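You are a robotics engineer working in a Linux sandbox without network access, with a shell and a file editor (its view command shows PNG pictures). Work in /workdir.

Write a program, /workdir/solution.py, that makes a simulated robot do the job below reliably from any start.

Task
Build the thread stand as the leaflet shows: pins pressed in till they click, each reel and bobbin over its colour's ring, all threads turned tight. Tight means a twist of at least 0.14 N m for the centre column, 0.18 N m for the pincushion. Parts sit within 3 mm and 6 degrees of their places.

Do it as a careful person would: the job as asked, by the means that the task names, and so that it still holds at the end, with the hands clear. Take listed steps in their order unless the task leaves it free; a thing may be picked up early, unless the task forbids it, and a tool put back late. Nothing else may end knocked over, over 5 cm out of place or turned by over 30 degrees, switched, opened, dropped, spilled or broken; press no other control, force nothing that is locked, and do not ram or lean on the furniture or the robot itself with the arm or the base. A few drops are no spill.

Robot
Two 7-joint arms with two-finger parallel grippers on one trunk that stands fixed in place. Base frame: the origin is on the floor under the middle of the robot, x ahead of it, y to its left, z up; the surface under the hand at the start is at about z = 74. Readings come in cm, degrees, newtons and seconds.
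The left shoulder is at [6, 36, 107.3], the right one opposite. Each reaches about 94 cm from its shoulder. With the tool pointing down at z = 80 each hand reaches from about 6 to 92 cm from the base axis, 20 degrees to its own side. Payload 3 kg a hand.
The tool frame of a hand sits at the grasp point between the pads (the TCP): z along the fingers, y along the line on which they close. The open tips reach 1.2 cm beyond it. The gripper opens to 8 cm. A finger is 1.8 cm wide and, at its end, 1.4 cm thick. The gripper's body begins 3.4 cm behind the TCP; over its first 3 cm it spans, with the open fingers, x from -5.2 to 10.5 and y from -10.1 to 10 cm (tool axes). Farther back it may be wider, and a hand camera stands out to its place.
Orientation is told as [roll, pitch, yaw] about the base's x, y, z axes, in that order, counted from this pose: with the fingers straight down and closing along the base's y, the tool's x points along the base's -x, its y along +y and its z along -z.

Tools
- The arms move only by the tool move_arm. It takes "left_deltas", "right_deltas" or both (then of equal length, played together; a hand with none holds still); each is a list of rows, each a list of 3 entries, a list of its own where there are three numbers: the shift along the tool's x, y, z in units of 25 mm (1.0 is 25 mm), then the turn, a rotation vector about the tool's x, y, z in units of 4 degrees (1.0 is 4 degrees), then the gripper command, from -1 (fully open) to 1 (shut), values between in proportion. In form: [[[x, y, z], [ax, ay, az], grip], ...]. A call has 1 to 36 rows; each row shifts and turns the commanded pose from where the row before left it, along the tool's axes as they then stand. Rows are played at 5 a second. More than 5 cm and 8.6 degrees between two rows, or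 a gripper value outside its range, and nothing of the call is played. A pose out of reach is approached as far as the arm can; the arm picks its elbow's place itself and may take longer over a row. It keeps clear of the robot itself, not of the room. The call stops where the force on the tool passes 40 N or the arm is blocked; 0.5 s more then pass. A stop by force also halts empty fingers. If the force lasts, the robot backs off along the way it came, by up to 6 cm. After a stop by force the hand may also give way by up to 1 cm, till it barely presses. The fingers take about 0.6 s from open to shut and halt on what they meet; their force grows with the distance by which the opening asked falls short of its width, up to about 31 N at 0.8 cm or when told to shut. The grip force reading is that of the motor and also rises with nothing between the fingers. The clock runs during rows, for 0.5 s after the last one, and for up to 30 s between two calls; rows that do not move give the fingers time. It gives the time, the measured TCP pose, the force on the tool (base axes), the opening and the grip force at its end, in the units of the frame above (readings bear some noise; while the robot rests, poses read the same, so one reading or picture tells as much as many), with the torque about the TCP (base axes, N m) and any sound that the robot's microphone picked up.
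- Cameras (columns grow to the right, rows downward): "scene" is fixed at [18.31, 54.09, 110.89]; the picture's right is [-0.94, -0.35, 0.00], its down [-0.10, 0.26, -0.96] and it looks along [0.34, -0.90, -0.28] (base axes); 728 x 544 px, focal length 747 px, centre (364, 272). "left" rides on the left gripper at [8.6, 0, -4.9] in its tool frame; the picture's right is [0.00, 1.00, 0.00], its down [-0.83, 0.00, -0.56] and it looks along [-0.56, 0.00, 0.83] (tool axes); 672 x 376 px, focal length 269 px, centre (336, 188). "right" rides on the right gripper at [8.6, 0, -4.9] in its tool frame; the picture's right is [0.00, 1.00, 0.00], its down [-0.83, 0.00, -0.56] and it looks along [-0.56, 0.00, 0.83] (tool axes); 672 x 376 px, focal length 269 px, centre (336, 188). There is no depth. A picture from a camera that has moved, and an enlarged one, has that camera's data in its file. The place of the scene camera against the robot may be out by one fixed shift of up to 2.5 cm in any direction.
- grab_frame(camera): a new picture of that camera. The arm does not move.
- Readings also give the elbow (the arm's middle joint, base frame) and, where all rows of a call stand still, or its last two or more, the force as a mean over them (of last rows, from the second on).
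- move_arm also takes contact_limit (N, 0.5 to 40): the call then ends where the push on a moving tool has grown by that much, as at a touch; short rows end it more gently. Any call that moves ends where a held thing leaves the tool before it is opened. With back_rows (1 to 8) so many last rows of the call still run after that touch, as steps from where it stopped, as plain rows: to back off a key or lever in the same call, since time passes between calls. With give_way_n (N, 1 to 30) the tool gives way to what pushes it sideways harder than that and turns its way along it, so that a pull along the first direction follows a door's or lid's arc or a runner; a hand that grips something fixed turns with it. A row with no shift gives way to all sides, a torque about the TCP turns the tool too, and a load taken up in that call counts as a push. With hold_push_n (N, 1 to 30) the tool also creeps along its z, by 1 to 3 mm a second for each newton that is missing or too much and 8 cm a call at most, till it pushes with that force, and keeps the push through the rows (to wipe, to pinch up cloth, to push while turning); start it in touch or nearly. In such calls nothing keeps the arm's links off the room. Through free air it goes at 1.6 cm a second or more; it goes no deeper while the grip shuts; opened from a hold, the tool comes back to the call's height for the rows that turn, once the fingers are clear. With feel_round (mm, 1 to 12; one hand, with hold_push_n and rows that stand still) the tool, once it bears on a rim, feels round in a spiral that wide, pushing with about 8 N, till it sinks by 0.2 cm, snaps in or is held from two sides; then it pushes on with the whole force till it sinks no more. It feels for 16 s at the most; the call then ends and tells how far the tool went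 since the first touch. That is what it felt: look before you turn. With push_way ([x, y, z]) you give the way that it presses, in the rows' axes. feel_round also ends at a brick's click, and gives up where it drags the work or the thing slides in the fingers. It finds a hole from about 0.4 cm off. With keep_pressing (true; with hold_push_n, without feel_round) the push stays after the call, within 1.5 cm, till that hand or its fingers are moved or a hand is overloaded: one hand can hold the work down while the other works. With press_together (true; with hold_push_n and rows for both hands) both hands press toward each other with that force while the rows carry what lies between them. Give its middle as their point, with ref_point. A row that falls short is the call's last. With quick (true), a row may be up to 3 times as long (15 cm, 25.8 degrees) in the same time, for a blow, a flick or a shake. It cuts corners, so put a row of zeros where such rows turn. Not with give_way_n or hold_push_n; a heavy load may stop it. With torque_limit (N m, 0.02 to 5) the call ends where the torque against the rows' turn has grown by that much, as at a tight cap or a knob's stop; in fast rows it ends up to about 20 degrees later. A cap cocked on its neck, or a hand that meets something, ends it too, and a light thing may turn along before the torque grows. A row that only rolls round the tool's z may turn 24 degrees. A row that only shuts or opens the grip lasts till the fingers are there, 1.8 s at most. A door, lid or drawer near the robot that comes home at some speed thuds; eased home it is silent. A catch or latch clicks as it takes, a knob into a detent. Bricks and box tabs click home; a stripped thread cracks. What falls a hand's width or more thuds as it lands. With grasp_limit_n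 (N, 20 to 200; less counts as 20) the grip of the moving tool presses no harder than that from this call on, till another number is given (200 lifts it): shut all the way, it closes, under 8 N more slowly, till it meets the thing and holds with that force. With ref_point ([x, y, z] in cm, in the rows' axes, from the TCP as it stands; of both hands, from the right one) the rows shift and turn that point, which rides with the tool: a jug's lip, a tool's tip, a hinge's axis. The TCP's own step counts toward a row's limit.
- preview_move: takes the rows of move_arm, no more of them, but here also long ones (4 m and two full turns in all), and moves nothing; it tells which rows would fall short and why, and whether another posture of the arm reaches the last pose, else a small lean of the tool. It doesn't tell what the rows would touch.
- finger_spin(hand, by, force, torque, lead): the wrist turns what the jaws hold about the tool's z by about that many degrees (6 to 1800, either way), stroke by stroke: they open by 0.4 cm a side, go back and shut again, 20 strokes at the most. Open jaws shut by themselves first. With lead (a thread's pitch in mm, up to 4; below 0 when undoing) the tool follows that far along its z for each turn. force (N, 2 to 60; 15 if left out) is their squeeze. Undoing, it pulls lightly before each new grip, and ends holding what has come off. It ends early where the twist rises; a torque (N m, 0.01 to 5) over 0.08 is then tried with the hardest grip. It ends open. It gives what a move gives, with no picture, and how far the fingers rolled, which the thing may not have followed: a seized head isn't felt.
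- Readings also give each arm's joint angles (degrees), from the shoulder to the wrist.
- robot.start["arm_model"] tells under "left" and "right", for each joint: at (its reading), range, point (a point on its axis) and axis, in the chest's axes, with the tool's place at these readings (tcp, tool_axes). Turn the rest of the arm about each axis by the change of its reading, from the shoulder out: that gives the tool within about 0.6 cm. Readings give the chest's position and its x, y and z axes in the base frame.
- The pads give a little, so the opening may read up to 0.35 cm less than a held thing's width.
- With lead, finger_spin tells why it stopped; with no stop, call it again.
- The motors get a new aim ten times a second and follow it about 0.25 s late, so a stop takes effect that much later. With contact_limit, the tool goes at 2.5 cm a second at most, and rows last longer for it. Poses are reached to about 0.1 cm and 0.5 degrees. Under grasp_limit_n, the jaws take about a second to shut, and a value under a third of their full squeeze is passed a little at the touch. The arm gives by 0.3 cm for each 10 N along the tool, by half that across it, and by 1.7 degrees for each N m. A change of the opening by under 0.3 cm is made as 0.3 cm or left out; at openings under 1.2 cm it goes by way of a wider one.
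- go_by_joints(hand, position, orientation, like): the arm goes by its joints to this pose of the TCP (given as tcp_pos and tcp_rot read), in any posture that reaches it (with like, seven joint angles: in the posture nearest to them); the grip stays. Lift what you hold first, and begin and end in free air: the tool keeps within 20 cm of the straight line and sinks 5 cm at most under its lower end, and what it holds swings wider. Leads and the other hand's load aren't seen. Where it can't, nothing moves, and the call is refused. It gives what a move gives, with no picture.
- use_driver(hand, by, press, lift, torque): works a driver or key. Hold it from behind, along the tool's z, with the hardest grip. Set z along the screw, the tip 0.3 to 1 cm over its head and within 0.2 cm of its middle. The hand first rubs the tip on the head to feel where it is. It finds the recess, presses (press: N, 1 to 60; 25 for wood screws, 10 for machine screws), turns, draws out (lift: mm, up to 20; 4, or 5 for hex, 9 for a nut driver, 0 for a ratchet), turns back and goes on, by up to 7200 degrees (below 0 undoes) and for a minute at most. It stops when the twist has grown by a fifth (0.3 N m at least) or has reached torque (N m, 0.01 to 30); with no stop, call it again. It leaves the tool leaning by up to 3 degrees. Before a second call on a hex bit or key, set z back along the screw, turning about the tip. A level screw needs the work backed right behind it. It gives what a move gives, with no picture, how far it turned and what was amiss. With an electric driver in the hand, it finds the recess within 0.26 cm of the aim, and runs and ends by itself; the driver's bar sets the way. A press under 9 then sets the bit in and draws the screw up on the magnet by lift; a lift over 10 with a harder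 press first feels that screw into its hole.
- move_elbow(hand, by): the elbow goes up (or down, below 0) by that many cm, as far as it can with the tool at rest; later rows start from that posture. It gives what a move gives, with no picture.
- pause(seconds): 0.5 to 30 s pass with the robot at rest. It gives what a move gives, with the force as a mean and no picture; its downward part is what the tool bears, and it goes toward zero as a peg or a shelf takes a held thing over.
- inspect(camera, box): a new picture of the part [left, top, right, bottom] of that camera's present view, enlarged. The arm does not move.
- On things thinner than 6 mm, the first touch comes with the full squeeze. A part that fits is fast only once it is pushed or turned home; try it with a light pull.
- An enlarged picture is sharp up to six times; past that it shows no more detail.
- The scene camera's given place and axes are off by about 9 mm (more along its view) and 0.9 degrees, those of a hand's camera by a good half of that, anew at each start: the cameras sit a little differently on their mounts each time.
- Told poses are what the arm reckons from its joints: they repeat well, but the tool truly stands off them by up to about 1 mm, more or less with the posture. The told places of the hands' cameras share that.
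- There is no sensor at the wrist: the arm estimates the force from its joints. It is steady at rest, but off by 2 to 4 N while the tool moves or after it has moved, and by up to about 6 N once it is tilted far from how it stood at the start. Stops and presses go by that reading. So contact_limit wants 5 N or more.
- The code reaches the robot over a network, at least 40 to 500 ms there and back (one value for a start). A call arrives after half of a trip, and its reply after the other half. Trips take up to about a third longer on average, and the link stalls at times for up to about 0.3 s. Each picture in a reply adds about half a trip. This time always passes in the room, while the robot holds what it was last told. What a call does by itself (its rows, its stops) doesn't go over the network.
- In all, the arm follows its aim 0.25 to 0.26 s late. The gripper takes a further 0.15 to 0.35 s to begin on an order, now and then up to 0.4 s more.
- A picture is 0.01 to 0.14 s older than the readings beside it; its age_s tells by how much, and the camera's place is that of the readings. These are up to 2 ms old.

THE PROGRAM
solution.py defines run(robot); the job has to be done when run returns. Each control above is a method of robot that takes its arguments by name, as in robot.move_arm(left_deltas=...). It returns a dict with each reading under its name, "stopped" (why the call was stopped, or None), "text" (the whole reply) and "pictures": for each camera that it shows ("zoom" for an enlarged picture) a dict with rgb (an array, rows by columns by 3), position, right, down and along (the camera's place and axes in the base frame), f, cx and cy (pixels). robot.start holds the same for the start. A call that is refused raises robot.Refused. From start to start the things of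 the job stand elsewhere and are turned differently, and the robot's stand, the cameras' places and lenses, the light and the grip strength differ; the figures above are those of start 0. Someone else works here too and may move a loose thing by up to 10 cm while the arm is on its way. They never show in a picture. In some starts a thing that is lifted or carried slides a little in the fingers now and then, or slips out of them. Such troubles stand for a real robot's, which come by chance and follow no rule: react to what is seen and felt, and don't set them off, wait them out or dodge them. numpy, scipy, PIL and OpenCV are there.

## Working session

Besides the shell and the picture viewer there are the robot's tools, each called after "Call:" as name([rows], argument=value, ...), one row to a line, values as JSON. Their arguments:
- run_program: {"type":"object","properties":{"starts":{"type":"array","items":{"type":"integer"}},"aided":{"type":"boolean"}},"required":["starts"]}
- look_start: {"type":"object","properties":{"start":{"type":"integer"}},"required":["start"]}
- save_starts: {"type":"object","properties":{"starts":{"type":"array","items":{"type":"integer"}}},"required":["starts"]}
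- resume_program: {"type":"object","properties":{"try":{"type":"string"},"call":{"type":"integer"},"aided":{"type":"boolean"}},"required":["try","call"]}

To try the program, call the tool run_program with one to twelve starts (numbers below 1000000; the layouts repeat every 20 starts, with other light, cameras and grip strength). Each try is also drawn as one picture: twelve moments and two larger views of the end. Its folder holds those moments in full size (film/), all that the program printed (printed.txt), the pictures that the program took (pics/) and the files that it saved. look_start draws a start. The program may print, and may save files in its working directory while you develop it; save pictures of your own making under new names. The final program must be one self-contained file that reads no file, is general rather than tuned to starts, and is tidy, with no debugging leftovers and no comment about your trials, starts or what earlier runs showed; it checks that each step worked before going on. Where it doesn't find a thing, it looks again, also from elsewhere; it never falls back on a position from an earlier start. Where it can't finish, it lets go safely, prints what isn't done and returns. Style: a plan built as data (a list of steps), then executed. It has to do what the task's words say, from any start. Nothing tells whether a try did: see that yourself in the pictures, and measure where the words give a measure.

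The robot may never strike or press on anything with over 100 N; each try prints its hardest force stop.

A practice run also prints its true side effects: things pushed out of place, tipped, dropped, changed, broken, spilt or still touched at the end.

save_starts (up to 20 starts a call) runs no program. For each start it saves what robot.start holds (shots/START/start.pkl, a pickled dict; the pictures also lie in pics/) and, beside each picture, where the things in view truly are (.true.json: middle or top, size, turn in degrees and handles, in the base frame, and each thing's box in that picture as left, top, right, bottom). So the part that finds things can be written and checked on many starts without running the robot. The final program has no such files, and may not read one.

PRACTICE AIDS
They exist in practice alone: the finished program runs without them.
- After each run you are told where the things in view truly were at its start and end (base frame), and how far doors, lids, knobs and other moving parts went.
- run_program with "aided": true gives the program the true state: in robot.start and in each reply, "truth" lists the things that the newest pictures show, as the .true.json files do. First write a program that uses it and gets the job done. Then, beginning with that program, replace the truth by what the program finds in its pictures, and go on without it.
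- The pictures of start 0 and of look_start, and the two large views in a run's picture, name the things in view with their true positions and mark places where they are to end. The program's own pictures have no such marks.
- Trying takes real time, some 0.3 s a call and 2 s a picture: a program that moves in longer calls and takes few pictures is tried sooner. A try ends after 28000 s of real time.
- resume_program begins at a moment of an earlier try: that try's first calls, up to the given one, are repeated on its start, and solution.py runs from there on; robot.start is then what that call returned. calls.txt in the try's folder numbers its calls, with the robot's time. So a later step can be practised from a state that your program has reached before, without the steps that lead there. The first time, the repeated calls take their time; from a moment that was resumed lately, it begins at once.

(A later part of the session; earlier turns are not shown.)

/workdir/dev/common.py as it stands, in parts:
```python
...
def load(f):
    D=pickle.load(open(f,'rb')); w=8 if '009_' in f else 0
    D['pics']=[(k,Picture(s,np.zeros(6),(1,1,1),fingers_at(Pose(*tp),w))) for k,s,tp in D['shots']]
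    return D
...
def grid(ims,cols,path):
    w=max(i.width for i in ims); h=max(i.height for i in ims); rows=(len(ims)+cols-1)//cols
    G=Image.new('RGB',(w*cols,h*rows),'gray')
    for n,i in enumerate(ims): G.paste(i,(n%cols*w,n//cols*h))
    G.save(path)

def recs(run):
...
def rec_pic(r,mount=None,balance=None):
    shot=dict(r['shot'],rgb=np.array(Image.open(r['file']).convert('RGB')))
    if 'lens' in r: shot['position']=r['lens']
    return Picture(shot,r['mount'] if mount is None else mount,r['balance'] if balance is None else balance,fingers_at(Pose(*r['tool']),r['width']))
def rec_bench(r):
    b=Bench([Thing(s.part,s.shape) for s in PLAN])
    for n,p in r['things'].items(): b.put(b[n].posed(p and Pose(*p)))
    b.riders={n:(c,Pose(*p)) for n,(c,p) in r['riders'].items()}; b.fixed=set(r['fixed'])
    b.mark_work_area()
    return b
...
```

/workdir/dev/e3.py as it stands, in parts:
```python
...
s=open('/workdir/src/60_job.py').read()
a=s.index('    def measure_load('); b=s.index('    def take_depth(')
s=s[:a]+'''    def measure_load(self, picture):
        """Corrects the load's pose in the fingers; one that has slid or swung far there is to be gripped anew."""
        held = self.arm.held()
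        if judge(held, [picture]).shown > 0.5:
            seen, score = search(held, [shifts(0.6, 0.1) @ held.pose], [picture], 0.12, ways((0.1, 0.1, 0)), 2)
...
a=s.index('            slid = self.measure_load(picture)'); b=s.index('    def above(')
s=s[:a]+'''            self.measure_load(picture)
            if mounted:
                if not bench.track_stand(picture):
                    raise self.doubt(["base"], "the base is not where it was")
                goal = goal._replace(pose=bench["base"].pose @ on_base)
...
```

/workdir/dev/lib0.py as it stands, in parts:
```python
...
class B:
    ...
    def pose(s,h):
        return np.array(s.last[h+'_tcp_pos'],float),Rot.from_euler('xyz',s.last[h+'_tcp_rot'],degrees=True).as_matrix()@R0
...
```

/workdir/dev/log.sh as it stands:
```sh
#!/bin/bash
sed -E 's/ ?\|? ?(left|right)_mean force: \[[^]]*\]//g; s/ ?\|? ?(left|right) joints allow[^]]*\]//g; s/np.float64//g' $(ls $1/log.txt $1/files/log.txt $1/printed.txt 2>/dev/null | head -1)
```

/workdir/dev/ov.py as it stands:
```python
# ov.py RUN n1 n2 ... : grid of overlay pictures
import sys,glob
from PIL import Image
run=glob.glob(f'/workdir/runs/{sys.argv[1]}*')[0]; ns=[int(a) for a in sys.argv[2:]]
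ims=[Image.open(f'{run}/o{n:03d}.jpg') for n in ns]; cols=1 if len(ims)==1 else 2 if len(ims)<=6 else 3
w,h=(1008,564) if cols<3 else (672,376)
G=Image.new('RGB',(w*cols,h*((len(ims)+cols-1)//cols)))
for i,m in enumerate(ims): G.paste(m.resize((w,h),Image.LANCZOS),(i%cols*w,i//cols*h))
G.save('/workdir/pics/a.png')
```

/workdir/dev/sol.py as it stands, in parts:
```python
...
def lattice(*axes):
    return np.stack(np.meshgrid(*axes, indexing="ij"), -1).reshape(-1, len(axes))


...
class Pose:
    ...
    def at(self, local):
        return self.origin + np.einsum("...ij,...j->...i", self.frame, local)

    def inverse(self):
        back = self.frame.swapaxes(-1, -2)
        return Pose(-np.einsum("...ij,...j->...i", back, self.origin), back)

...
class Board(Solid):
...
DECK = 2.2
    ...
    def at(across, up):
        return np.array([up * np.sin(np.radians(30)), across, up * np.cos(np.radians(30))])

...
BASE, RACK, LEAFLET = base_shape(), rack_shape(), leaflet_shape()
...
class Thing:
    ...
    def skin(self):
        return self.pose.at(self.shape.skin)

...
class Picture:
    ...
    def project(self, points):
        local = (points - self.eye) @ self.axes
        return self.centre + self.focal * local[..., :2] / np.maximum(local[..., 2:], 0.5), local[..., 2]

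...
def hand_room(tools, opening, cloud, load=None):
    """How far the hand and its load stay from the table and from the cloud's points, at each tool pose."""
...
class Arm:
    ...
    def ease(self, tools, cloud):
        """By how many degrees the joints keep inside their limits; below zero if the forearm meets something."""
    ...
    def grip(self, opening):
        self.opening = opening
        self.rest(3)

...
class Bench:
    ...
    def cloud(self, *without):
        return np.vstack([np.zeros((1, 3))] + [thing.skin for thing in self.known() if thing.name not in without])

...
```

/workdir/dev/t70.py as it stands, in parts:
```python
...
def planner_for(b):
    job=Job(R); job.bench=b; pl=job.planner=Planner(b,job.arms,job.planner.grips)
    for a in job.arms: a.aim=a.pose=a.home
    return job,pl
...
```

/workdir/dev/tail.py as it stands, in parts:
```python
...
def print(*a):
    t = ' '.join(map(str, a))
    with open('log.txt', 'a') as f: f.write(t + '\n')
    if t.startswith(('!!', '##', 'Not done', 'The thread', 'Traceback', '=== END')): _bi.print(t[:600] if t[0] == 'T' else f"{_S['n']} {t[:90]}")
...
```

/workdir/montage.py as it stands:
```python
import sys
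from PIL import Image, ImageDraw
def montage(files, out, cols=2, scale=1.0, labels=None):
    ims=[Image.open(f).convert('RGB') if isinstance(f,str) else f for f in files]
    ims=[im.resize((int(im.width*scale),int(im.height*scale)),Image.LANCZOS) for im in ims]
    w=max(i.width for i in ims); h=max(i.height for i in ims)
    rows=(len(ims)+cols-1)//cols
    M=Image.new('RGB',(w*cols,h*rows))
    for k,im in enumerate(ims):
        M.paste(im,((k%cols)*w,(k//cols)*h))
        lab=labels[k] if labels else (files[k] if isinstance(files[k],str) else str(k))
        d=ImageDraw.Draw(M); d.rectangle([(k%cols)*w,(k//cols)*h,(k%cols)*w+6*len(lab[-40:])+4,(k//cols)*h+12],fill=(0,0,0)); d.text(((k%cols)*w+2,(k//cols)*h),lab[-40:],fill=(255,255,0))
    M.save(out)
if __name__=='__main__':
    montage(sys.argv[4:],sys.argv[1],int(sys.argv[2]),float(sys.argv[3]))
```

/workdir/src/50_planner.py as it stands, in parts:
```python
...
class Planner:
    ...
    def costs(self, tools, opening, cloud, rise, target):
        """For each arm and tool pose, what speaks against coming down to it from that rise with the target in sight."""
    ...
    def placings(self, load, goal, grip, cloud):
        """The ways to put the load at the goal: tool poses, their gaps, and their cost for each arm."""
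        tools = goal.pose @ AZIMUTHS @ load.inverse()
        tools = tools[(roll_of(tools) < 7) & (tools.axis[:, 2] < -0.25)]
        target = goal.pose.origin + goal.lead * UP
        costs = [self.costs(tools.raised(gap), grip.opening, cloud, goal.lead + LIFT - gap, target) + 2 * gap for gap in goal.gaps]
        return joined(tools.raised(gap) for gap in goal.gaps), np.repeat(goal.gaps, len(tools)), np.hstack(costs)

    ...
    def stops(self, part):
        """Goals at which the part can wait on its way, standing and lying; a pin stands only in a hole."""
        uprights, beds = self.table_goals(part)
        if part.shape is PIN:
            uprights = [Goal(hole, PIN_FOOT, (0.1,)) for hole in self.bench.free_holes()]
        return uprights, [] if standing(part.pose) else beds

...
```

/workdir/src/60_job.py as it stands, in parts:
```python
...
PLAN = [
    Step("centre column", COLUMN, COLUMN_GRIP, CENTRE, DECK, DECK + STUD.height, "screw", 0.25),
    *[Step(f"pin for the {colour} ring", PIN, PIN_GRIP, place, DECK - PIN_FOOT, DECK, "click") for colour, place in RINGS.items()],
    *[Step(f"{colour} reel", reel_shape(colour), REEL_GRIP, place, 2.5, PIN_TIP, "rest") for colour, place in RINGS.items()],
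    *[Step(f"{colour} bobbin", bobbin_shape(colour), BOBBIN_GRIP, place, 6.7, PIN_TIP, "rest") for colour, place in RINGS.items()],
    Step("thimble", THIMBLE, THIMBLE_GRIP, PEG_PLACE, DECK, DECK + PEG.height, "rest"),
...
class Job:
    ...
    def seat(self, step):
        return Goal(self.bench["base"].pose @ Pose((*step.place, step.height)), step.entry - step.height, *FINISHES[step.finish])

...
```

View /workdir/pics/a.png

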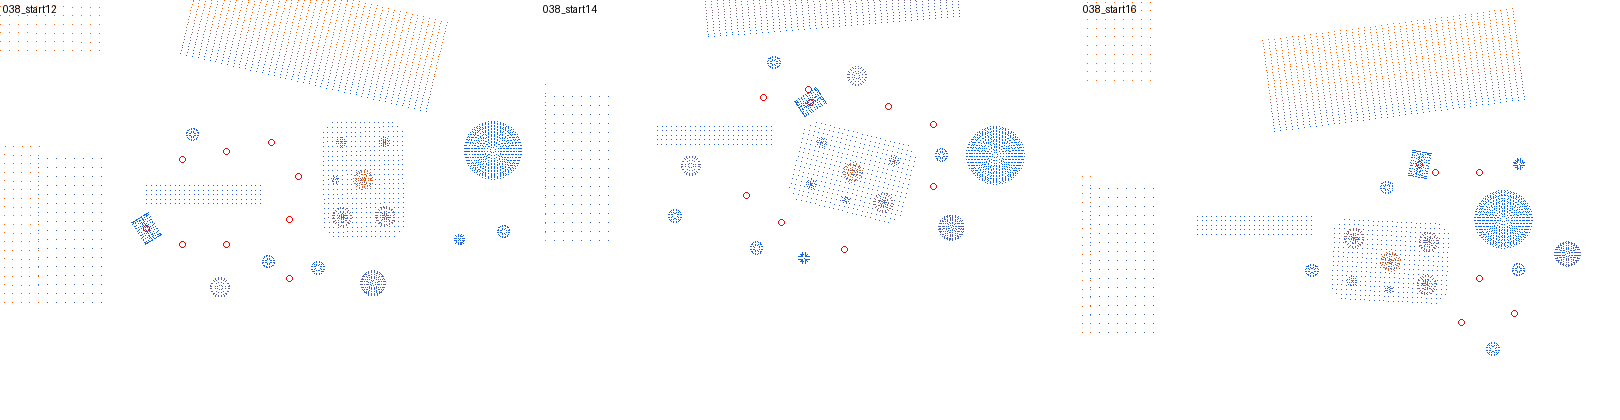

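```bash
cd /workdir && diff old/src_ctx8/50_planner.py src/50_planner.py; diff old/src_ctx8/60_job.py src/60_job.py | head -30; cat > dev/t71.py <<'E'
from t70 import *
for run,n,name in (('038_start12',220,'yellow reel'),('038_start14',242,'blue reel'),('038_start16',275,'red reel')):
    RR=recs(run)
    r=[RR[k] for k in sorted(RR) if k>n and RR[k]['things'][name] is not None][0]
    b=rec_bench(r); job,pl=planner_for(b); part=b[name]
    step=[s for s in PLAN if s.part==name][0]
    picks=pl.picks(part,step.grip); cloud=b.cloud(name); goal=job.seat(step); up=pl.stops(part)[0][1]
    print(run)
    for p in picks:
        if abs(p.slant)>78 or p.grip.top is None: continue
        row=[]
        for g in (goal,up):
            places,gaps,c=pl.placings(p.load,g,p.grip,cloud)
            room=hand_room(places,p.grip.opening,cloud); e=[a.ease(places,cloud) for a in job.arms]
            ok=room>0.2
            row.append(f'room {room.max(initial=-9):.2f} n{ok.sum()} ease {[round(float(x[ok].max(initial=-99))) for x in e]} cost {c.min(1,initial=np.inf)}')
        print(' ',p.slant,p.load.inverse().origin,p.costs.min(1),*row,sep=' | ')
E
cd dev; python t71.py
```

```text
17c17
< HOVER = 4.0
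---
> HOVER, LIFT = 4.0, 2.3  # How high over a grip, and over the mouth of a goal, the hand stops to look.
49c49
<     floor = max(part.skin[:, 2].min(), TABLE)
---
>     floor = max(part.skin[:, 2].min(), TABLE) + (0.17 if part.shape is PIN else 0.3)
54c54
<             level = level.raised(max(rise, floor + 0.17 - lowest(level, finger_boxes(jaws.opening))))
---
>             level = level.raised(max(rise, floor - lowest(level, finger_boxes(jaws.opening))))
101c101
<         costs = [self.costs(tools.raised(gap), grip.opening, cloud, goal.lead + 1.2 - gap, target) + 2 * gap for gap in goal.gaps]
---
>         costs = [self.costs(tools.raised(gap), grip.opening, cloud, goal.lead + LIFT - gap, target) + 2 * gap for gap in goal.gaps]
136,137c136,137
<     def stops(self, part):
<         """Goals at which the part can be put down on its way: those where it stands, and those where it lies."""
---
>     def table_goals(self, part):
>         """Goals on the free table: those where the part stands, and those where it lies."""
138a139,146
>         beds = [resting(part.shape, spot[None, :2], turn("z", heading) @ part.shape.lying, TABLE)[0]
>                 for spot in spots for heading in (0, 50, -50, 100)]
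>         return ([Goal(Pose(spot), 0, (0, 0.25)) for spot in spots],
>                 [Goal(bed, 0, (0.1, 0.5)) for bed in beds if cloud.query(bed.at(part.shape.skin)[:, :2])[0].min() > 1.5])
> 
>     def stops(self, part):
>         """Goals at which the part can wait on its way, standing and lying; a pin stands only in a hole."""
>         uprights, beds = self.table_goals(part)
141,145c149
<         else:
<             uprights = [Goal(Pose(spot), 0, (0, 0.25)) for spot in spots]
<         beds = [resting(part.shape, spot[None, :2], turn("z", heading) @ part.shape.lying, TABLE)[0]
<                 for spot in spots for heading in (0, 50, -50, 100) if not standing(part.pose)]
<         return uprights, [Goal(bed, 0, (0.1, 0.5)) for bed in beds if cloud.query(bed.at(part.shape.skin)[:, :2])[0].min() > 1.5]
---
>         return uprights, [] if standing(part.pose) else beds
41c41
< ATTEMPTS = 16
---
> ATTEMPTS = 24
49c49
<         self.arm, self.grip, self.site = self.arms[0], None, None
---
>         self.arm, self.grip, self.site, self.regrips = self.arms[0], None, None, []
200,201c200,202
<         tool = part.pose @ transfer.part.pose.inverse() @ tool
<         if apart(part.pose, transfer.part.pose)[1] > 12 or hand_room(tool[None], grip.opening, bench.cloud(name))[0] < 0.1:
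---
>         tool = following(tool, transfer.part.pose, part.pose)
>         if apart(tool, transfer.pick)[1] > 12 or hand_room(tool[None], grip.opening, bench.cloud(name))[0] < 0.1:
>             arm.failures.append(transfer.pick)
232,234c233
<         held = self.arm.held().pose
<         rotation = spin(unit(np.cross(held.axis, pose.axis)) * angle_between(held.axis, pose.axis))
<         return self.arm.pose.turned(rotation, held.origin).shifted(pose.origin - held.origin)
---
>         return following(self.arm.pose, self.arm.held().pose, pose)
237,248c236,244
<         """Corrects the load's pose in the fingers; tells whether it has slid there."""
<         held, freedom = self.arm.held(), ways((0.1, 0.1, 0))
<         if judge(held, [picture]).shown < 0.5:
<             return False
<         near = Pose(np.insert(around(np.zeros(3), 0.2, 0.07), 2, 0, 1)) @ held.pose
<         far = [Pose(np.insert(around(np.zeros(3), 0.45, 0.15), 2, drop, 1)) @ held.pose for drop in spread(-1.8, 0.9, 0.15)]
<         steady, steady_score = search(held, [near], [picture], 0.12, freedom, 1)
<         moved, moved_score = search(held, far, [picture], 0.2, freedom, 2)
038_start12
  | -45 | [-0.2  0.   3.2] | [inf 7.7] | room 0.53 n4 ease [43, -10] cost [ 4. inf] | room -1.50 n0 ease [-99, -99] cost [inf inf]
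  | -55 | [-0.2  0.   3.2] | [inf 7.5] | room -0.19 n0 ease [-99, -99] cost [inf inf] | room -3.36 n0 ease [-99, -99] cost [inf inf]
  | 65 | [-0.2  0.   3.2] | [inf 7.7] | room -0.24 n0 ease [-99, -99] cost [inf inf] | room 0.15 n0 ease [-99, -99] cost [inf inf]
  | -65 | [-0.2 -0.   3.2] | [inf 7.4] | room -1.85 n0 ease [-99, -99] cost [inf inf] | room -5.02 n0 ease [-99, -99] cost [inf inf]
  | 78 | [-0.1 -0.   3.2] | [inf 7.4] | room -9.00 n0 ease [-99, -99] cost [inf inf] | room -9.00 n0 ease [-99, -99] cost [inf inf]
  | -78 | [-0.1  0.   3.2] | [inf 7.4] | room -9.00 n0 ease [-99, -99] cost [inf inf] | room -9.00 n0 ease [-99, -99] cost [inf inf]
  | -45 | [-0.6  0.   3.2] | [inf 7.8] | room 0.52 n4 ease [43, -10] cost [4.1 inf] | room -1.50 n0 ease [-99, -99] cost [inf inf]
  | -55 | [-0.6  0.   3.2] | [inf 7.7] | room -0.19 n0 ease [-99, -99] cost [inf inf] | room -3.36 n0 ease [-99, -99] cost [inf inf]
  | 65 | [-0.6  0.   3.2] | [inf 7.7] | room -0.22 n0 ease [-99, -99] cost [inf inf] | room 0.15 n0 ease [-99, -99] cost [inf inf]
  | -65 | [-0.6 -0.   3.2] | [inf 7.7] | room -1.85 n0 ease [-99, -99] cost [inf inf] | room -5.02 n0 ease [-99, -99] cost [inf inf]
  | 78 | [-0.6  0.   3.2] | [3.2 7.7] | room -9.00 n0 ease [-99, -99] cost [inf inf] | room -9.00 n0 ease [-99, -99] cost [inf inf]
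  | -78 | [-0.6  0.   3.2] | [3.7 7.7] | room -9.00 n0 ease [-99, -99] cost [inf inf] | room -9.00 n0 ease [-99, -99] cost [inf inf]
  | -45 | [-0.2  0.   2.1] | [inf 8.5] | room -0.04 n0 ease [-99, -99] cost [inf inf] | room -2.60 n0 ease [-99, -99] cost [inf inf]
  | -55 | [-0.2  0.   2.1] | [inf 8.1] | room -1.29 n0 ease [-99, -99] cost [inf inf] | room -4.46 n0 ease [-99, -99] cost [inf inf]
  | 65 | [-0.2  0.   2.1] | [inf 8.3] | room -0.24 n0 ease [-99, -99] cost [inf inf] | room -0.95 n0 ease [-99, -99] cost [inf inf]
  | -65 | [-0.2  0.   2.1] | [inf 8.3] | room -2.95 n0 ease [-99, -99] cost [inf inf] | room -6.12 n0 ease [-99, -99] cost [inf inf]
  | 78 | [-0.1  0.   2.1] | [inf 8.2] | room -9.00 n0 ease [-99, -99] cost [inf inf] | room -9.00 n0 ease [-99, -99] cost [inf inf]
  | -78 | [-0.1  0.   2.1] | [inf 8.2] | room -9.00 n0 ease [-99, -99] cost [inf inf] | room -9.00 n0 ease [-99, -99] cost [inf inf]
  | -45 | [-0.6  0.   2.1] | [inf 8.4] | room -0.04 n0 ease [-99, -99] cost [inf inf] | room -2.60 n0 ease [-99, -99] cost [inf inf]
  | -55 | [-0.6  0.   2.1] | [inf 8.8] | room -1.29 n0 ease [-99, -99] cost [inf inf] | room -4.46 n0 ease [-99, -99] cost [inf inf]
  | 65 | [-0.6  0.   2.1] | [inf 8.4] | room -0.24 n0 ease [-99, -99] cost [inf inf] | room -0.95 n0 ease [-99, -99] cost [inf inf]
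  | -65 | [-0.6  0.   2.1] | [inf 8.4] | room -2.95 n0 ease [-99, -99] cost [inf inf] | room -6.12 n0 ease [-99, -99] cost [inf inf]
  | 78 | [-0.6  0.   2.1] | [3.8 8.6] | room -9.00 n0 ease [-99, -99] cost [inf inf] | room -9.00 n0 ease [-99, -99] cost [inf inf]
  | -78 | [-0.6  0.   2.1] | [3.8 8.6] | room -9.00 n0 ease [-99, -99] cost [inf inf] | room -9.00 n0 ease [-99, -99] cost [inf inf]
  | -65 | [-0.2 -0.   3.2] | [3.9 9.8] | room -1.85 n0 ease [-99, -99] cost [inf inf] | room -5.02 n0 ease [-99, -99] cost [inf inf]
  | 78 | [-0.1 -0.   3.2] | [3.8 inf] | room -9.00 n0 ease [-99, -99] cost [inf inf] | room -9.00 n0 ease [-99, -99] cost [inf inf]
  | -78 | [-0.1 -0.   3.2] | [3.6 9.7] | room -9.00 n0 ease [-99, -99] cost [inf inf] | room -9.00 n0 ease [-99, -99] cost [inf inf]
  | -45 | [-0.6 -0.   3.2] | [inf 9.6] | room 0.52 n4 ease [43, -10] cost [4.1 inf] | room -1.50 n0 ease [-99, -99] cost [inf inf]
  | -55 | [-0.6 -0.   3.2] | [3.4 9.2] | room -0.19 n0 ease [-99, -99] cost [inf inf] | room -3.36 n0 ease [-99, -99] cost [inf inf]
  | -65 | [-0.6 -0.   3.2] | [3.1 9.1] | room -1.85 n0 ease [-99, -99] cost [inf inf] | room -5.02 n0 ease [-99, -99] cost [inf inf]
  | 78 | [-0.6 -0.   3.2] | [3.4 inf] | room -9.00 n0 ease [-99, -99] cost [inf inf] | room -9.00 n0 ease [-99, -99] cost [inf inf]
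  | -78 | [-0.6 -0.   3.2] | [3.3 9.3] | room -9.00 n0 ease [-99, -99] cost [inf inf] | room -9.00 n0 ease [-99, -99] cost [inf inf]
  | -55 | [-0.2  0.   2.1] | [2.6 8.5] | room -1.29 n0 ease [-99, -99] cost [inf inf] | room -4.46 n0 ease [-99, -99] cost [inf inf]
  | -65 | [-0.2 -0.   2.1] | [2.1 8.1] | room -2.95 n0 ease [-99, -99] cost [inf inf] | room -6.12 n0 ease [-99, -99] cost [inf inf]
  | 78 | [-0.1  0.   2.1] | [2.1 inf] | room -9.00 n0 ease [-99, -99] cost [inf inf] | room -9.00 n0 ease [-99, -99] cost [inf inf]
  | -78 | [-0.1 -0.   2.1] | [2. 8.] | room -9.00 n0 ease [-99, -99] cost [inf inf] | room -9.00 n0 ease [-99, -99] cost [inf inf]
  | -45 | [-0.6  0.   2.1] | [inf 9.8] | room -0.04 n0 ease [-99, -99] cost [inf inf] | room -2.60 n0 ease [-99, -99] cost [inf inf]
  | -55 | [-0.6  0.   2.1] | [2.5 8.3] | room -1.29 n0 ease [-99, -99] cost [inf inf] | room -4.46 n0 ease [-99, -99] cost [inf inf]
  | -65 | [-0.6 -0.   2.1] | [2.2 8.2] | room -2.95 n0 ease [-99, -99] cost [inf inf] | room -6.12 n0 ease [-99, -99] cost [inf inf]
  | 78 | [-0.6  0.   2.1] | [2.3 inf] | room -9.00 n0 ease [-99, -99] cost [inf inf] | room -9.00 n0 ease [-99, -99] cost [inf inf]
  | -78 | [-0.6 -0.   2.1] | [2.2 8.3] | room -9.00 n0 ease [-99, -99] cost [inf inf] | room -9.00 n0 ease [-99, -99] cost [inf inf]
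038_start14
  | -78 | [-0.1  0.   3.2] | [3.1 inf] | room -9.00 n0 ease [-99, -99] cost [inf inf] | room -9.00 n0 ease [-99, -99] cost [inf inf]
  | 78 | [-0.6  0.   3.2] | [3.1 inf] | room -9.00 n0 ease [-99, -99] cost [inf inf] | room -9.00 n0 ease [-99, -99] cost [inf inf]
  | -78 | [-0.6  0.   3.2] | [3.1 inf] | room -9.00 n0 ease [-99, -99] cost [inf inf] | room -9.00 n0 ease [-99, -99] cost [inf inf]
038_start16
  | 78 | [-0.6 -0.   3.2] | [3.1 inf] | room -9.00 n0 ease [-99, -99] cost [inf inf] | room -9.00 n0 ease [-99, -99] cost [inf inf]
  | -78 | [-0.6 -0.   3.2] | [2.7 inf] | room -9.00 n0 ease [-99, -99] cost [inf inf] | room -9.00 n0 ease [-99, -99] cost [inf inf]
  | 78 | [-0.6 -0.   2.1] | [3.5 inf] | room -9.00 n0 ease [-99, -99] cost [inf inf] | room -9.00 n0 ease [-99, -99] cost [inf inf]
  | -78 | [-0.6 -0.   2.1] | [2.8 inf] | room -9.00 n0 ease [-99, -99] cost [inf inf] | room -9.00 n0 ease [-99, -99] cost [inf inf]
  | -78 | [-0.1 -0.   3.2] | [0.9 inf] | room -9.00 n0 ease [-99, -99] cost [inf inf] | room -9.00 n0 ease [-99, -99] cost [inf inf]
  | -65 | [-0.6 -0.   3.2] | [3.7 inf] | room -1.87 n0 ease [-99, -99] cost [inf inf] | room -5.02 n0 ease [-99, -99] cost [inf inf]
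  | -78 | [-0.6 -0.   3.2] | [1.2 inf] | room -9.00 n0 ease [-99, -99] cost [inf inf] | room -9.00 n0 ease [-99, -99] cost [inf inf]
  | -65 | [-0.2 -0.   2.1] | [1.8 inf] | room -2.97 n0 ease [-99, -99] cost [inf inf] | room -6.12 n0 ease [-99, -99] cost [inf inf]
  | -78 | [-0.1 -0.   2.1] | [1.3 inf] | room -9.00 n0 ease [-99, -99] cost [inf inf] | room -9.00 n0 ease [-99, -99] cost [inf inf]
  | -65 | [-0.6 -0.   2.1] | [2.1 inf] | room -2.97 n0 ease [-99, -99] cost [inf inf] | room -6.12 n0 ease [-99, -99] cost [inf inf]
  | -78 | [-0.6 -0.   2.1] | [1.6 inf] | room -9.00 n0 ease [-99, -99] cost [inf inf] | room -9.00 n0 ease [-99, -99] cost [inf inf]
```

```bash
cd /workdir && nproc; for s in 12 13 14 15 16; do echo "--- $s"; cat runs/038_start$s/printed.txt | cut -c1-110; done
```

```text
2
--- 12
116 ## FORCED DROP of pin for the red ring after row 14 of 19 at [72.24 -23.24 84.37]
116 !! the pin for the red ring slipped out of the fingers
200 ## FORCED DROP of yellow reel after row 9 of 25 at [57.79 0.08 86.88]
200 !! the yellow reel slipped out of the fingers
336 ## GAVE UP yellow reel
384 ## FORCED DROP of blue bobbin after row 11 of 17 at [55.20 -30.91 85.55]
384 !! the blue bobbin slipped out of the fingers
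401 !! the fingers don't get down to the blue bobbin
405 !! the fingers don't get down to the blue bobbin
409 !! the fingers don't get down to the blue bobbin
415 !! the fingers don't get down to the blue bobbin
423 !! the left arm falls short of its goal
427 !! the fingers don't get down to the blue bobbin
435 !! the left arm falls short of its goal
444 ## FORCED DROP of pincushion after row 6 of 7 at [50.57 -45.52 78.89]
444 !! the pincushion slipped out of the fingers
445 ## GAVE UP blue bobbin
480 ## FORCED DROP of thimble after row 40 of 44 at [67.01 -30.95 85.95]
480 !! the thimble slipped out of the fingers
The thread stand is built.
523 === END calls 523 wall 2098
--- 13
43 ## FORCED DROP of centre column after row 12 of 20 at [53.63 -45.38 82.38]
43 !! the centre column slipped out of the fingers
106 ## FORCED DROP of pin for the blue ring after row 16 of 17 at [64.54 -32.67 83.41]
106 !! the pin for the blue ring slipped out of the fingers
138 !! the pin for the blue ring has shifted in the fingers
262 ## FORCED DROP of red reel after row 8 of 14 at [48.47 -17.60 85.73]
262 !! the red reel slipped out of the fingers
311 ## FORCED DROP of blue bobbin after row 4 of 18 at [48.07 -32.07 78.91]
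311 !! the blue bobbin slipped out of the fingers
402 ## FORCED DROP of button dish after row 11 of 21 at [64.51 -44.46 88.04]
402 !! the button dish slipped out of the fingers
434 ## FORCED DROP of pincushion after row 9 of 20 at [76.02 -34.38 87.29]
434 !! the pincushion slipped out of the fingers
573 !! the pincushion is nowhere in sight
608 !! the pincushion is nowhere in sight
643 !! the pincushion is nowhere in sight
678 !! the pincushion is nowhere in sight
678 ## GAVE UP pincushion
680 Not done: pincushion
680 === END calls 680 wall 2917
--- 14
43 ## FORCED DROP of centre column after row 6 of 11 at [81.68 -39.53 77.95]
43 !! the centre column slipped out of the fingers
116 ## FORCED DROP of pin for the blue ring after row 8 of 20 at [74.51 -8.08 85.63]
116 !! the pin for the blue ring slipped out of the fingers
186 !! the green reel slipped out of the fingers
224 ## FORCED DROP of blue reel after row 10 of 16 at [78.94 -23.34 86.90]
224 !! the blue reel slipped out of the fingers
344 !! no grip on the blue reel leads to its place
344 ## GAVE UP blue reel
389 !! not in the expected place: green bobbin
424 ## FORCED DROP of yellow bobbin after row 7 of 17 at [71.17 -41.96 82.97]
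424 !! the yellow bobbin slipped out of the fingers
470 ## FORCED DROP of thimble after row 10 of 22 at [49.14 -6.88 78.52]
470 !! the thimble slipped out of the fingers
507 !! the thimble is nowhere in sight
543 !! the thimble is nowhere in sight
579 !! the thimble is nowhere in sight
615 !! the thimble is nowhere in sight
651 !! the thimble is nowhere in sight
687 !! the thimble is nowhere in sight
723 !! the thimble is nowhere in sight
759 !! the thimble is nowhere in sight
759 ## GAVE UP thimble
853 ## FORCED DROP of pincushion after row 7 of 21 at [59.06 -43.56 81.71]
853 !! the pincushion slipped out of the fingers
The thread stand is built.
920 === END calls 920 wall 3322
--- 15
73 ## FORCED DROP of pin for the green ring after row 9 of 9 at [52.92 -25.13 82.37]
73 !! the pin for the green ring slipped out of the fingers
201 ## FORCED DROP of yellow reel after row 17 of 22 at [61.56 -23.68 86.85]
201 !! the yellow reel slipped out of the fingers
283 ## FORCED DROP of yellow bobbin after row 17 of 26 at [53.70 -16.15 87.70]
283 !! the yellow bobbin slipped out of the fingers
333 ## FORCED DROP of thimble after row 37 of 49 at [61.82 -11.05 86.40]
333 !! the thimble slipped out of the fingers
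346 !! no grip on the thimble leads to its place
358 !! no grip on the thimble leads to its place
370 !! no grip on the thimble leads to its place
382 !! no grip on the thimble leads to its place
394 !! no grip on the thimble leads to its place
406 !! no grip on the thimble leads to its place
418 !! no grip on the thimble leads to its place
430 !! no grip on the thimble leads to its place
430 ## GAVE UP thimble
450 ## FORCED DROP of button dish after row 23 of 23 at [58.44 -29.44 89.89]
450 !! the button dish slipped out of the fingers
470 ## FORCED DROP of pincushion after row 20 of 25 at [57.65 -41.01 92.06]
470 !! the pincushion slipped out of the fingers
511 !! the pincushion is nowhere in sight
550 !! the pincushion is nowhere in sight
585 !! the pincushion is nowhere in sight
624 !! the pincushion is nowhere in sight
663 !! the pincushion is nowhere in sight
702 !! the pincushion is nowhere in sight
741 !! the pincushion is nowhere in sight
780 !! the pincushion is nowhere in sight
780 ## GAVE UP pincushion
783 Not done: pincushion
783 === END calls 783 wall 3602
--- 16
43 ## FORCED DROP of centre column after row 3 of 23 at [47.92 -51.57 78.69]
43 !! the centre column slipped out of the fingers
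136 ## FORCED DROP of pin for the red ring after row 7 of 13 at [56.73 -7.74 82.15]
136 !! the pin for the red ring slipped out of the fingers
250 ## FORCED DROP of red reel after row 11 of 18 at [64.63 -29.50 86.13]
250 !! the red reel slipped out of the fingers
382 ## FORCED DROP of yellow bobbin after row 17 of 32 at [67.27 -19.21 81.88]
382 !! the yellow bobbin slipped out of the fingers
383 ## GAVE UP red reel
444 ## FORCED DROP of thimble after row 33 of 36 at [48.63 -26.49 84.65]
444 !! the thimble slipped out of the fingers
464 ## FORCED DROP of button dish after row 15 of 20 at [58.57 -38.96 89.35]
464 !! the button dish slipped out of the fingers
500 ## FORCED DROP of pincushion after row 9 of 24 at [54.63 -56.22 87.33]
500 !! the pincushion slipped out of the fingers
537 !! the pincushion is nowhere in sight
572 !! the pincushion is nowhere in sight
607 !! the pincushion is nowhere in sight
642 !! the pincushion is nowhere in sight
678 !! the pincushion is nowhere in sight
713 !! the pincushion is nowhere in sight
748 !! the pincushion is nowhere in sight
783 !! the pincushion is nowhere in sight
783 ## GAVE UP pincushion
785 Not done: pincushion
785 === END calls 785 wall 3519
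```

```bash
cd /workdir && dev/log.sh runs/038_start12 | sed -n '/FORCED DROP of blue bobbin/,/GAVE UP blue bobbin/p' | grep -v "track_stand" | sed -E 's/ t[0-9]+ / /' | awk '!/move_a/ || /stopped/ || /hold_push/' | grep -v look_at | cut -c1-190 | head -60
```

```text
## FORCED DROP of blue bobbin after row 11 of 17 at [55.20 -30.91 85.55]
!! the blue bobbin slipped out of the fingers
=== blue bobbin call 385 wall 1670
   seek blue bobbin True [54.92 -30.49 74.00] ax[0.00 0.00 1.00] [0.87 0.90 3.00] (3s)
   refit blue bobbin True [54.93 -30.49 74.00] ax[0.00 0.00 1.00] [0.92 1.00 2.00] 
   next_move blue bobbin right cost 7.0 yaw 130 tilt 32 roll 0 direct 
  399 picture pick/new
   refit blue bobbin True [54.92 -30.52 74.00] ax[0.00 -0.00 1.00] [0.80 1.00 1.00] 
  401 r move_a9 {'contact_limit': 10} [54.92 -30.52 76.80] [-0.1 31.8 129.9] F[4 1 1] w3.30 J[42 32 -34 135 -76 12 -42] stopped in row 7 (right hand): touch
!! the fingers don't get down to the blue bobbin
=== blue bobbin call 401 wall 1697
   next_move blue bobbin right cost 10.0 yaw 130 tilt 32 roll 0 direct 
  403 picture pick/new
   refit blue bobbin True [54.90 -30.49 74.00] ax[0.00 -0.00 1.00] [0.80 1.00 1.00] 
  405 r move_a9 {'contact_limit': 10} [54.97 -30.52 76.82] [-0.1 31.8 129.9] F[3 1 2] w3.30 J[41 32 -33 135 -76 12 -42] stopped in row 7 (right hand): touch
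!! the fingers don't get down to the blue bobbin
=== blue bobbin call 405 wall 1704
   next_move blue bobbin right cost 12.9 yaw 130 tilt 32 roll 0 direct 
  407 picture pick/new
   refit blue bobbin True [54.91 -30.50 74.00] ax[0.00 -0.00 1.00] [0.82 1.00 1.00] 
  409 r move_a9 {'contact_limit': 10} [54.85 -30.54 76.77] [-0.1 32.5 129.9] F[2 2 1] w3.30 J[41 32 -33 135 -78 12 -40] stopped in row 7 (right hand): touch
!! the fingers don't get down to the blue bobbin
=== blue bobbin call 409 wall 1711
   next_move blue bobbin left cost 12.1 yaw -60 tilt -12 roll 0 RELAY [53.73 -18.61 74.00] ax[0.00 0.00 1.00] (10s)
  413 picture pick/new
   refit blue bobbin True [54.83 -30.54 74.00] ax[0.00 -0.00 1.00] [0.93 1.00 1.00] 
  415 l move_a9 {'contact_limit': 10} [54.77 -30.49 77.18] [-0.1 -12.0 -60.1] F[0 1 5] w3.30 J[58 73 -8 49 12 46 -11] stopped in row 6 (left hand): touch
!! the fingers don't get down to the blue bobbin
=== blue bobbin call 415 wall 1734
   next_move blue bobbin left cost 13.1 yaw 130 tilt 22 roll 0 RELAY [49.26 -20.10 74.00] ax[0.00 0.00 1.00] (9s)
  417 l move_e {'by': 30} [50.62 -30.51 80.80] [-0.1 15.3 92.9] F[-0 2 2] w3.30 J[87 79 -60 63 80 62 119] left hand out of reach, approached as far as the arm can: row 1
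  419 l go_by_ {'position': [32.72553351873905, -3.878318279599924, 107.3], 'orientation': [0, 0, -56.180829989690004], 'like': [-56.18082998969, -11.51924486798973, -0.0, 131.29822232649047
  421 l move_e {'by': 30} [48.47 -27.71 84.02] [-0.1 18.4 100.8] F[1 -1 2] w3.30 J[99 73 -65 81 86 59 119] left hand out of reach, approached as far as the arm can: row 1
  423 l go_by_ {'position': [32.554573201622986, -3.9923196819541715, 107.3], 'orientation': [0, 0, -56.426108853754265], 'like': [-56.42610885375426, -11.51924486798978, -0.0, 131.298222326
!! the left arm falls short of its goal
=== blue bobbin call 423 wall 1760
   next_move blue bobbin left cost 16.0 yaw -60 tilt -12 roll 0 RELAY [56.72 -21.60 74.00] ax[0.00 0.00 1.00] (7s)
  425 picture pick/new
   refit blue bobbin True [54.82 -30.58 74.00] ax[0.00 -0.00 1.00] [0.92 1.00 1.00] 
  427 l move_a9 {'contact_limit': 10} [54.87 -30.37 77.20] [0.1 -12.0 -59.9] F[-0 -0 3] w3.30 J[37 78 34 48 -40 51 6] stopped in row 6 (left hand): touch
!! the fingers don't get down to the blue bobbin
=== blue bobbin call 427 wall 1774
   next_move blue bobbin left cost 17.1 yaw 130 tilt 22 roll 0 RELAY [49.26 -20.10 74.00] ax[0.00 0.00 1.00] (5s)
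  429 l move_e {'by': 30} [50.65 -30.54 80.84] [0.5 15.4 93.2] F[1 0 0] w3.30 J[88 81 -65 63 84 65 119] left hand out of reach, approached as far as the arm can: row 1
  431 l go_by_ {'position': [32.71163415028404, -3.8876263232638095, 107.3], 'orientation': [0, 0, -56.200797787884426], 'like': [-56.200797787884426, -11.51924486798973, -0.0, 131.298222326
  433 l move_e {'by': 30} [48.14 -27.98 84.06] [0.3 18.5 100.6] F[-0 1 3] w3.30 J[99 74 -66 81 87 61 119] left hand out of reach, approached as far as the arm can: row 1
  435 l go_by_ {'position': [32.40954733674508, -4.088201511353638, 107.3], 'orientation': [0, 0, -56.63363399894044], 'like': [-56.63363399894044, -11.51924486798978, -0.0, 131.298222326490
!! the left arm falls short of its goal
=== blue bobbin call 435 wall 1794
   next_move pincushion right cost 1.7 yaw 0 tilt 0 roll 0 RELAY [50.75 -45.51 74.00] ax[0.00 0.00 1.00] (3s)
  438 picture pick/new
   refit pincushion True [49.81 -37.15 74.00] ax[0.00 0.00 1.00] [0.83 0.97 1.00] 
   pick pincushion held [-0.09 0.00 2.95] ax[0.01 -0.00 -1.00] (10s)
## FORCED DROP of pincushion after row 6 of 7 at [50.57 -45.52 78.89]
!! the pincushion slipped out of the fingers
## GAVE UP blue bobbin
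```

```bash
cd /workdir && python dev/ov.py 038_start12 399 413 && for d in runs/0[123]*_start*; do f=$d/log.txt; [ -f $f ] || continue; awk -v d=$(basename $d) '/FORCED/{skip=NR} /slipped out/{ if (NR!=skip+1) {print d": "prev2; print "      "$0; want=1} } /seek /{ if(want){print "      "$0; want=0} } {prev2=$0}' $f; done | sed -E 's/ J\[[^]]*\]//' | cut -c1-150 | head -120
```

```text
025_start59:   171 t641 r move_a18  [38.30 -6.36 85.20] [-0.1 -0.3 90.3] F[0 0 -1] w0.00 stopped in row 9 (right hand): the held thing left the tool
      !! the yellow reel slipped out of the fingers
         seek yellow reel True [32.88 -5.39 75.58] ax[0.99 -0.16 0.00] [0.73 0.98 2.96] (10s)
025_start60:    43 t160 r move_a12  [39.44 -50.27 78.13] [-0.1 -12.0 129.7] F[0 -0 1] w0.00 stopped in row 9 (right hand): the held thing left the too
      !! the centre column slipped out of the fingers
         seek centre column True [35.15 -44.88 75.58] ax[0.64 -0.77 0.00] [0.77 0.98 3.00] (6s)
025_start60:   115 t465 r move_a18  [49.37 -1.46 86.03] [0.1 0.4 99.6] F[0 1 -0] w0.00 stopped in row 5 (right hand): the held thing left the tool
      !! the pin for the yellow ring slipped out of the fingers
         seek pin for the yellow ring True [49.46 -1.36 74.66] ax[-0.00 -0.00 1.00] [0.69 1.00 3.00] 
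025_start60:   208 t706 r move_a18  [38.61 -11.58 85.93] [-0.3 0.0 159.8] F[0 -0 0] w0.00 stopped in row 10 (right hand): the held thing left the tool
      !! the red reel slipped out of the fingers
         seek red reel True [30.65 -13.95 75.58] ax[0.66 0.75 0.00] [0.72 1.00 3.00] (10s)
031_start66:    52 t189 r move_a27  [54.61 -37.82 82.31] [0.1 2.1 114.9] F[-1 1 2] w0.00 stopped in row 12 (right hand): the held thing left the tool
      !! the centre column slipped out of the fingers
         seek centre column True [49.18 -34.77 75.58] ax[0.41 -0.91 0.00] [0.68 0.95 3.00] (8s)
033_start79:   130 t835 r move_a16  [49.47 -1.48 86.02] [0.0 0.0 80.0] F[1 1 -2] w0.00 stopped in row 5 (right hand): the held thing left the tool
      !! the pin for the red ring slipped out of the fingers
         seek pin for the red ring True [49.54 -1.48 74.71] ax[-0.00 -0.00 1.00] [0.66 1.00 3.00] 
038_start14:   186 t644 r move_a36  [79.28 -7.61 93.46] [-0.2 21.9 154.5] F[2 1 -1] w0.00 heard: thud | stopped in row 21 (right hand): the held thing
      !! the green reel slipped out of the fingers
         seek green reel True [80.08 -4.49 75.58] ax[0.83 0.56 0.00] [0.78 0.97 3.00] (7s)
```

View /workdir/pics/a.png

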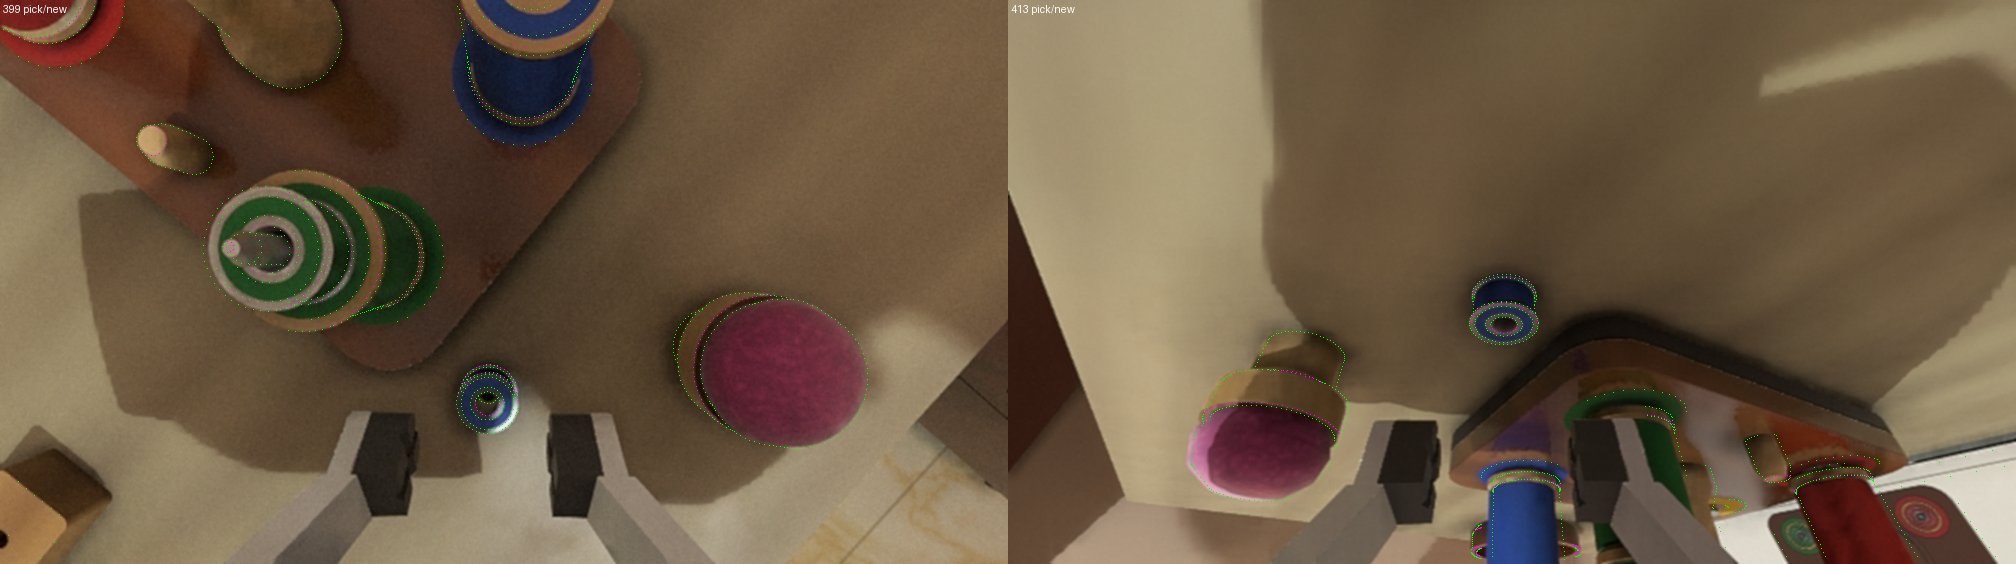

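```bash
cd /workdir && cat > dev/t72.py <<'E'
from common import *
RR=recs('038_start17'); ims=[]
for n in (23,25):
    r=RR[29]; b=rec_bench(r); p=rec_pic(RR[n],RR[29]['mount'] if 0 else np.array([-0.03,0.38,0.27,0.11,0.05,-0.08]))
    base=b['base']
    # rectified top view
    k=40; xs=np.arange(-12,12,1/k); ys=np.arange(-9,9,1/k)
    P=base.pose.at(lattice(xs,ys,[DECK])); px=p.project(P)[0]
    im=np.stack([map_coordinates(np.float32(p.raw[...,c]),px.T[::-1],order=1) for c in range(3)],-1).reshape(len(xs),len(ys),3).transpose(1,0,2)
    im=Image.fromarray(im.astype(np.uint8)); d=ImageDraw.Draw(im)
    for q in BASE.skin[BASE.skin[:,2]>2.1]: u,v=(q[0]+12)*k,(q[1]+9)*k; d.ellipse([u-1.5,v-1.5,u+1.5,v+1.5],fill='lime')
    ims.append(im)
grid(ims,2,'/workdir/pics/b.png')
E
cd dev && python t72.py; cd ..; dev/log.sh runs/038_start13 | sed -n '/FORCED DROP of pincushion/,$p' | grep -v "track_stand" | sed -E 's/ t[0-9]+ / /' | awk '!/move_a/ || /stopped/ || /hold_push/' | cut -c1-150 | head -70
```

```text
## FORCED DROP of pincushion after row 9 of 20 at [76.02 -34.38 87.29]
!! the pincushion slipped out of the fingers
=== pincushion call 435 wall 1105
  439 picture look_at/looks_round
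  441 picture look_at/looks_round
  443 picture look_at/looks_round
   seek pincushion True [69.78 -34.63 79.07] ax[-0.00 0.01 -1.00] [0.90 0.05 3.00] (29s)
  445 picture look_at/looks_round
  447 picture look_at/looks_round
   refit pincushion True [69.78 -34.64 79.07] ax[-0.00 0.01 -1.00] [0.90 1.00 2.00] 
   next_move SHOVE right [69.70 -30.12 77.97] to [69.75 -33.12 77.97] yaw -179 tilt -25 (8s)
=== pincushion call 452 wall 1171
  456 picture look_at/looks_round
  458 picture look_at/looks_round
  460 picture look_at/looks_round
   seek pincushion True [62.95 -30.24 89.52] ax[0.10 0.69 -0.72] [0.32 1.00 1.37] (30s)
  462 picture look_at/looks_round
  464 picture look_at/looks_round
   refit pincushion False [62.95 -30.24 89.52] ax[0.10 0.69 -0.72] [0.06 0.02 2.00] 
  466 picture look_at/looks_round
   seek pincushion True [69.78 -36.50 79.04] ax[0.00 0.00 -1.00] [0.85 0.12 4.99] (36s)
  468 picture look_at/looks_round
  470 picture look_at/looks_round
   refit pincushion True [69.78 -36.51 79.04] ax[0.00 0.00 -1.00] [0.89 1.00 2.00] 
   next_move SHOVE right [73.67 -34.24 77.70] to [71.08 -35.75 77.70] yaw 120 tilt -0 (8s)
=== pincushion call 474 wall 1291
  478 picture look_at/looks_round
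  480 picture look_at/looks_round
  482 picture look_at/looks_round
   seek pincushion False None (23s)
  484 picture look_at/looks_round
   seek pincushion False None (36s)
  486 picture look_at/looks_round
   seek pincushion False None (57s)
  488 picture look_at/closer_looks
  490 picture look_at/closer_looks
  492 picture look_at/closer_looks
  494 picture look_at/closer_looks
  496 picture look_at/closer_looks
  498 picture look_at/closer_looks
   seek pincushion False None (61s)
  500 picture look_at/closer_looks
  502 picture look_at/closer_looks
  504 picture look_at/closer_looks
  506 picture look_at/closer_looks
  508 picture look_at/closer_looks
  510 picture look_at/closer_looks
   seek pincushion True [68.20 -37.51 79.00] ax[0.00 0.00 -1.00] [0.80 0.41 3.27] (58s)
   next_move SHOVE right [71.88 -35.38 77.97] to [69.28 -36.88 77.97] yaw 120 tilt -25 (11s)
=== pincushion call 514 wall 1622
  518 picture look_at/looks_round
  520 picture look_at/looks_round
  522 picture look_at/looks_round
   seek pincushion True [61.90 -30.07 88.82] ax[0.30 0.75 -0.60] [0.38 1.00 1.69] (19s)
  524 picture look_at/looks_round
  526 picture look_at/looks_round
   refit pincushion False [61.90 -30.07 88.82] ax[0.30 0.75 -0.60] [0.03 0.02 2.00] 
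  528 picture look_at/looks_round
   seek pincushion True [66.35 -38.61 79.05] ax[-0.00 0.00 -1.00] [0.84 0.14 4.40] (56s)
  530 picture look_at/looks_round
  532 picture look_at/looks_round
   refit pincushion True [66.35 -38.63 79.05] ax[-0.00 0.00 -1.00] [0.90 1.00 2.00] 
   next_move SHOVE right [69.58 -35.86 77.97] to [67.30 -37.81 77.97] yaw 131 tilt -25 (16s)
  534 r move_e {'by': 30} [69.56 -35.77 82.01] [0.0 -25.3 130.5] F[-0 3 -2] w0.00 J[-21 46 20 90 3 64 -137] right hand out of reach, approached as far
=== pincushion call 537 wall 1758
  541 picture look_at/looks_round
  543 picture look_at/looks_round
  545 picture look_at/looks_round
   seek pincushion False None (17s)
  547 picture look_at/looks_round
```

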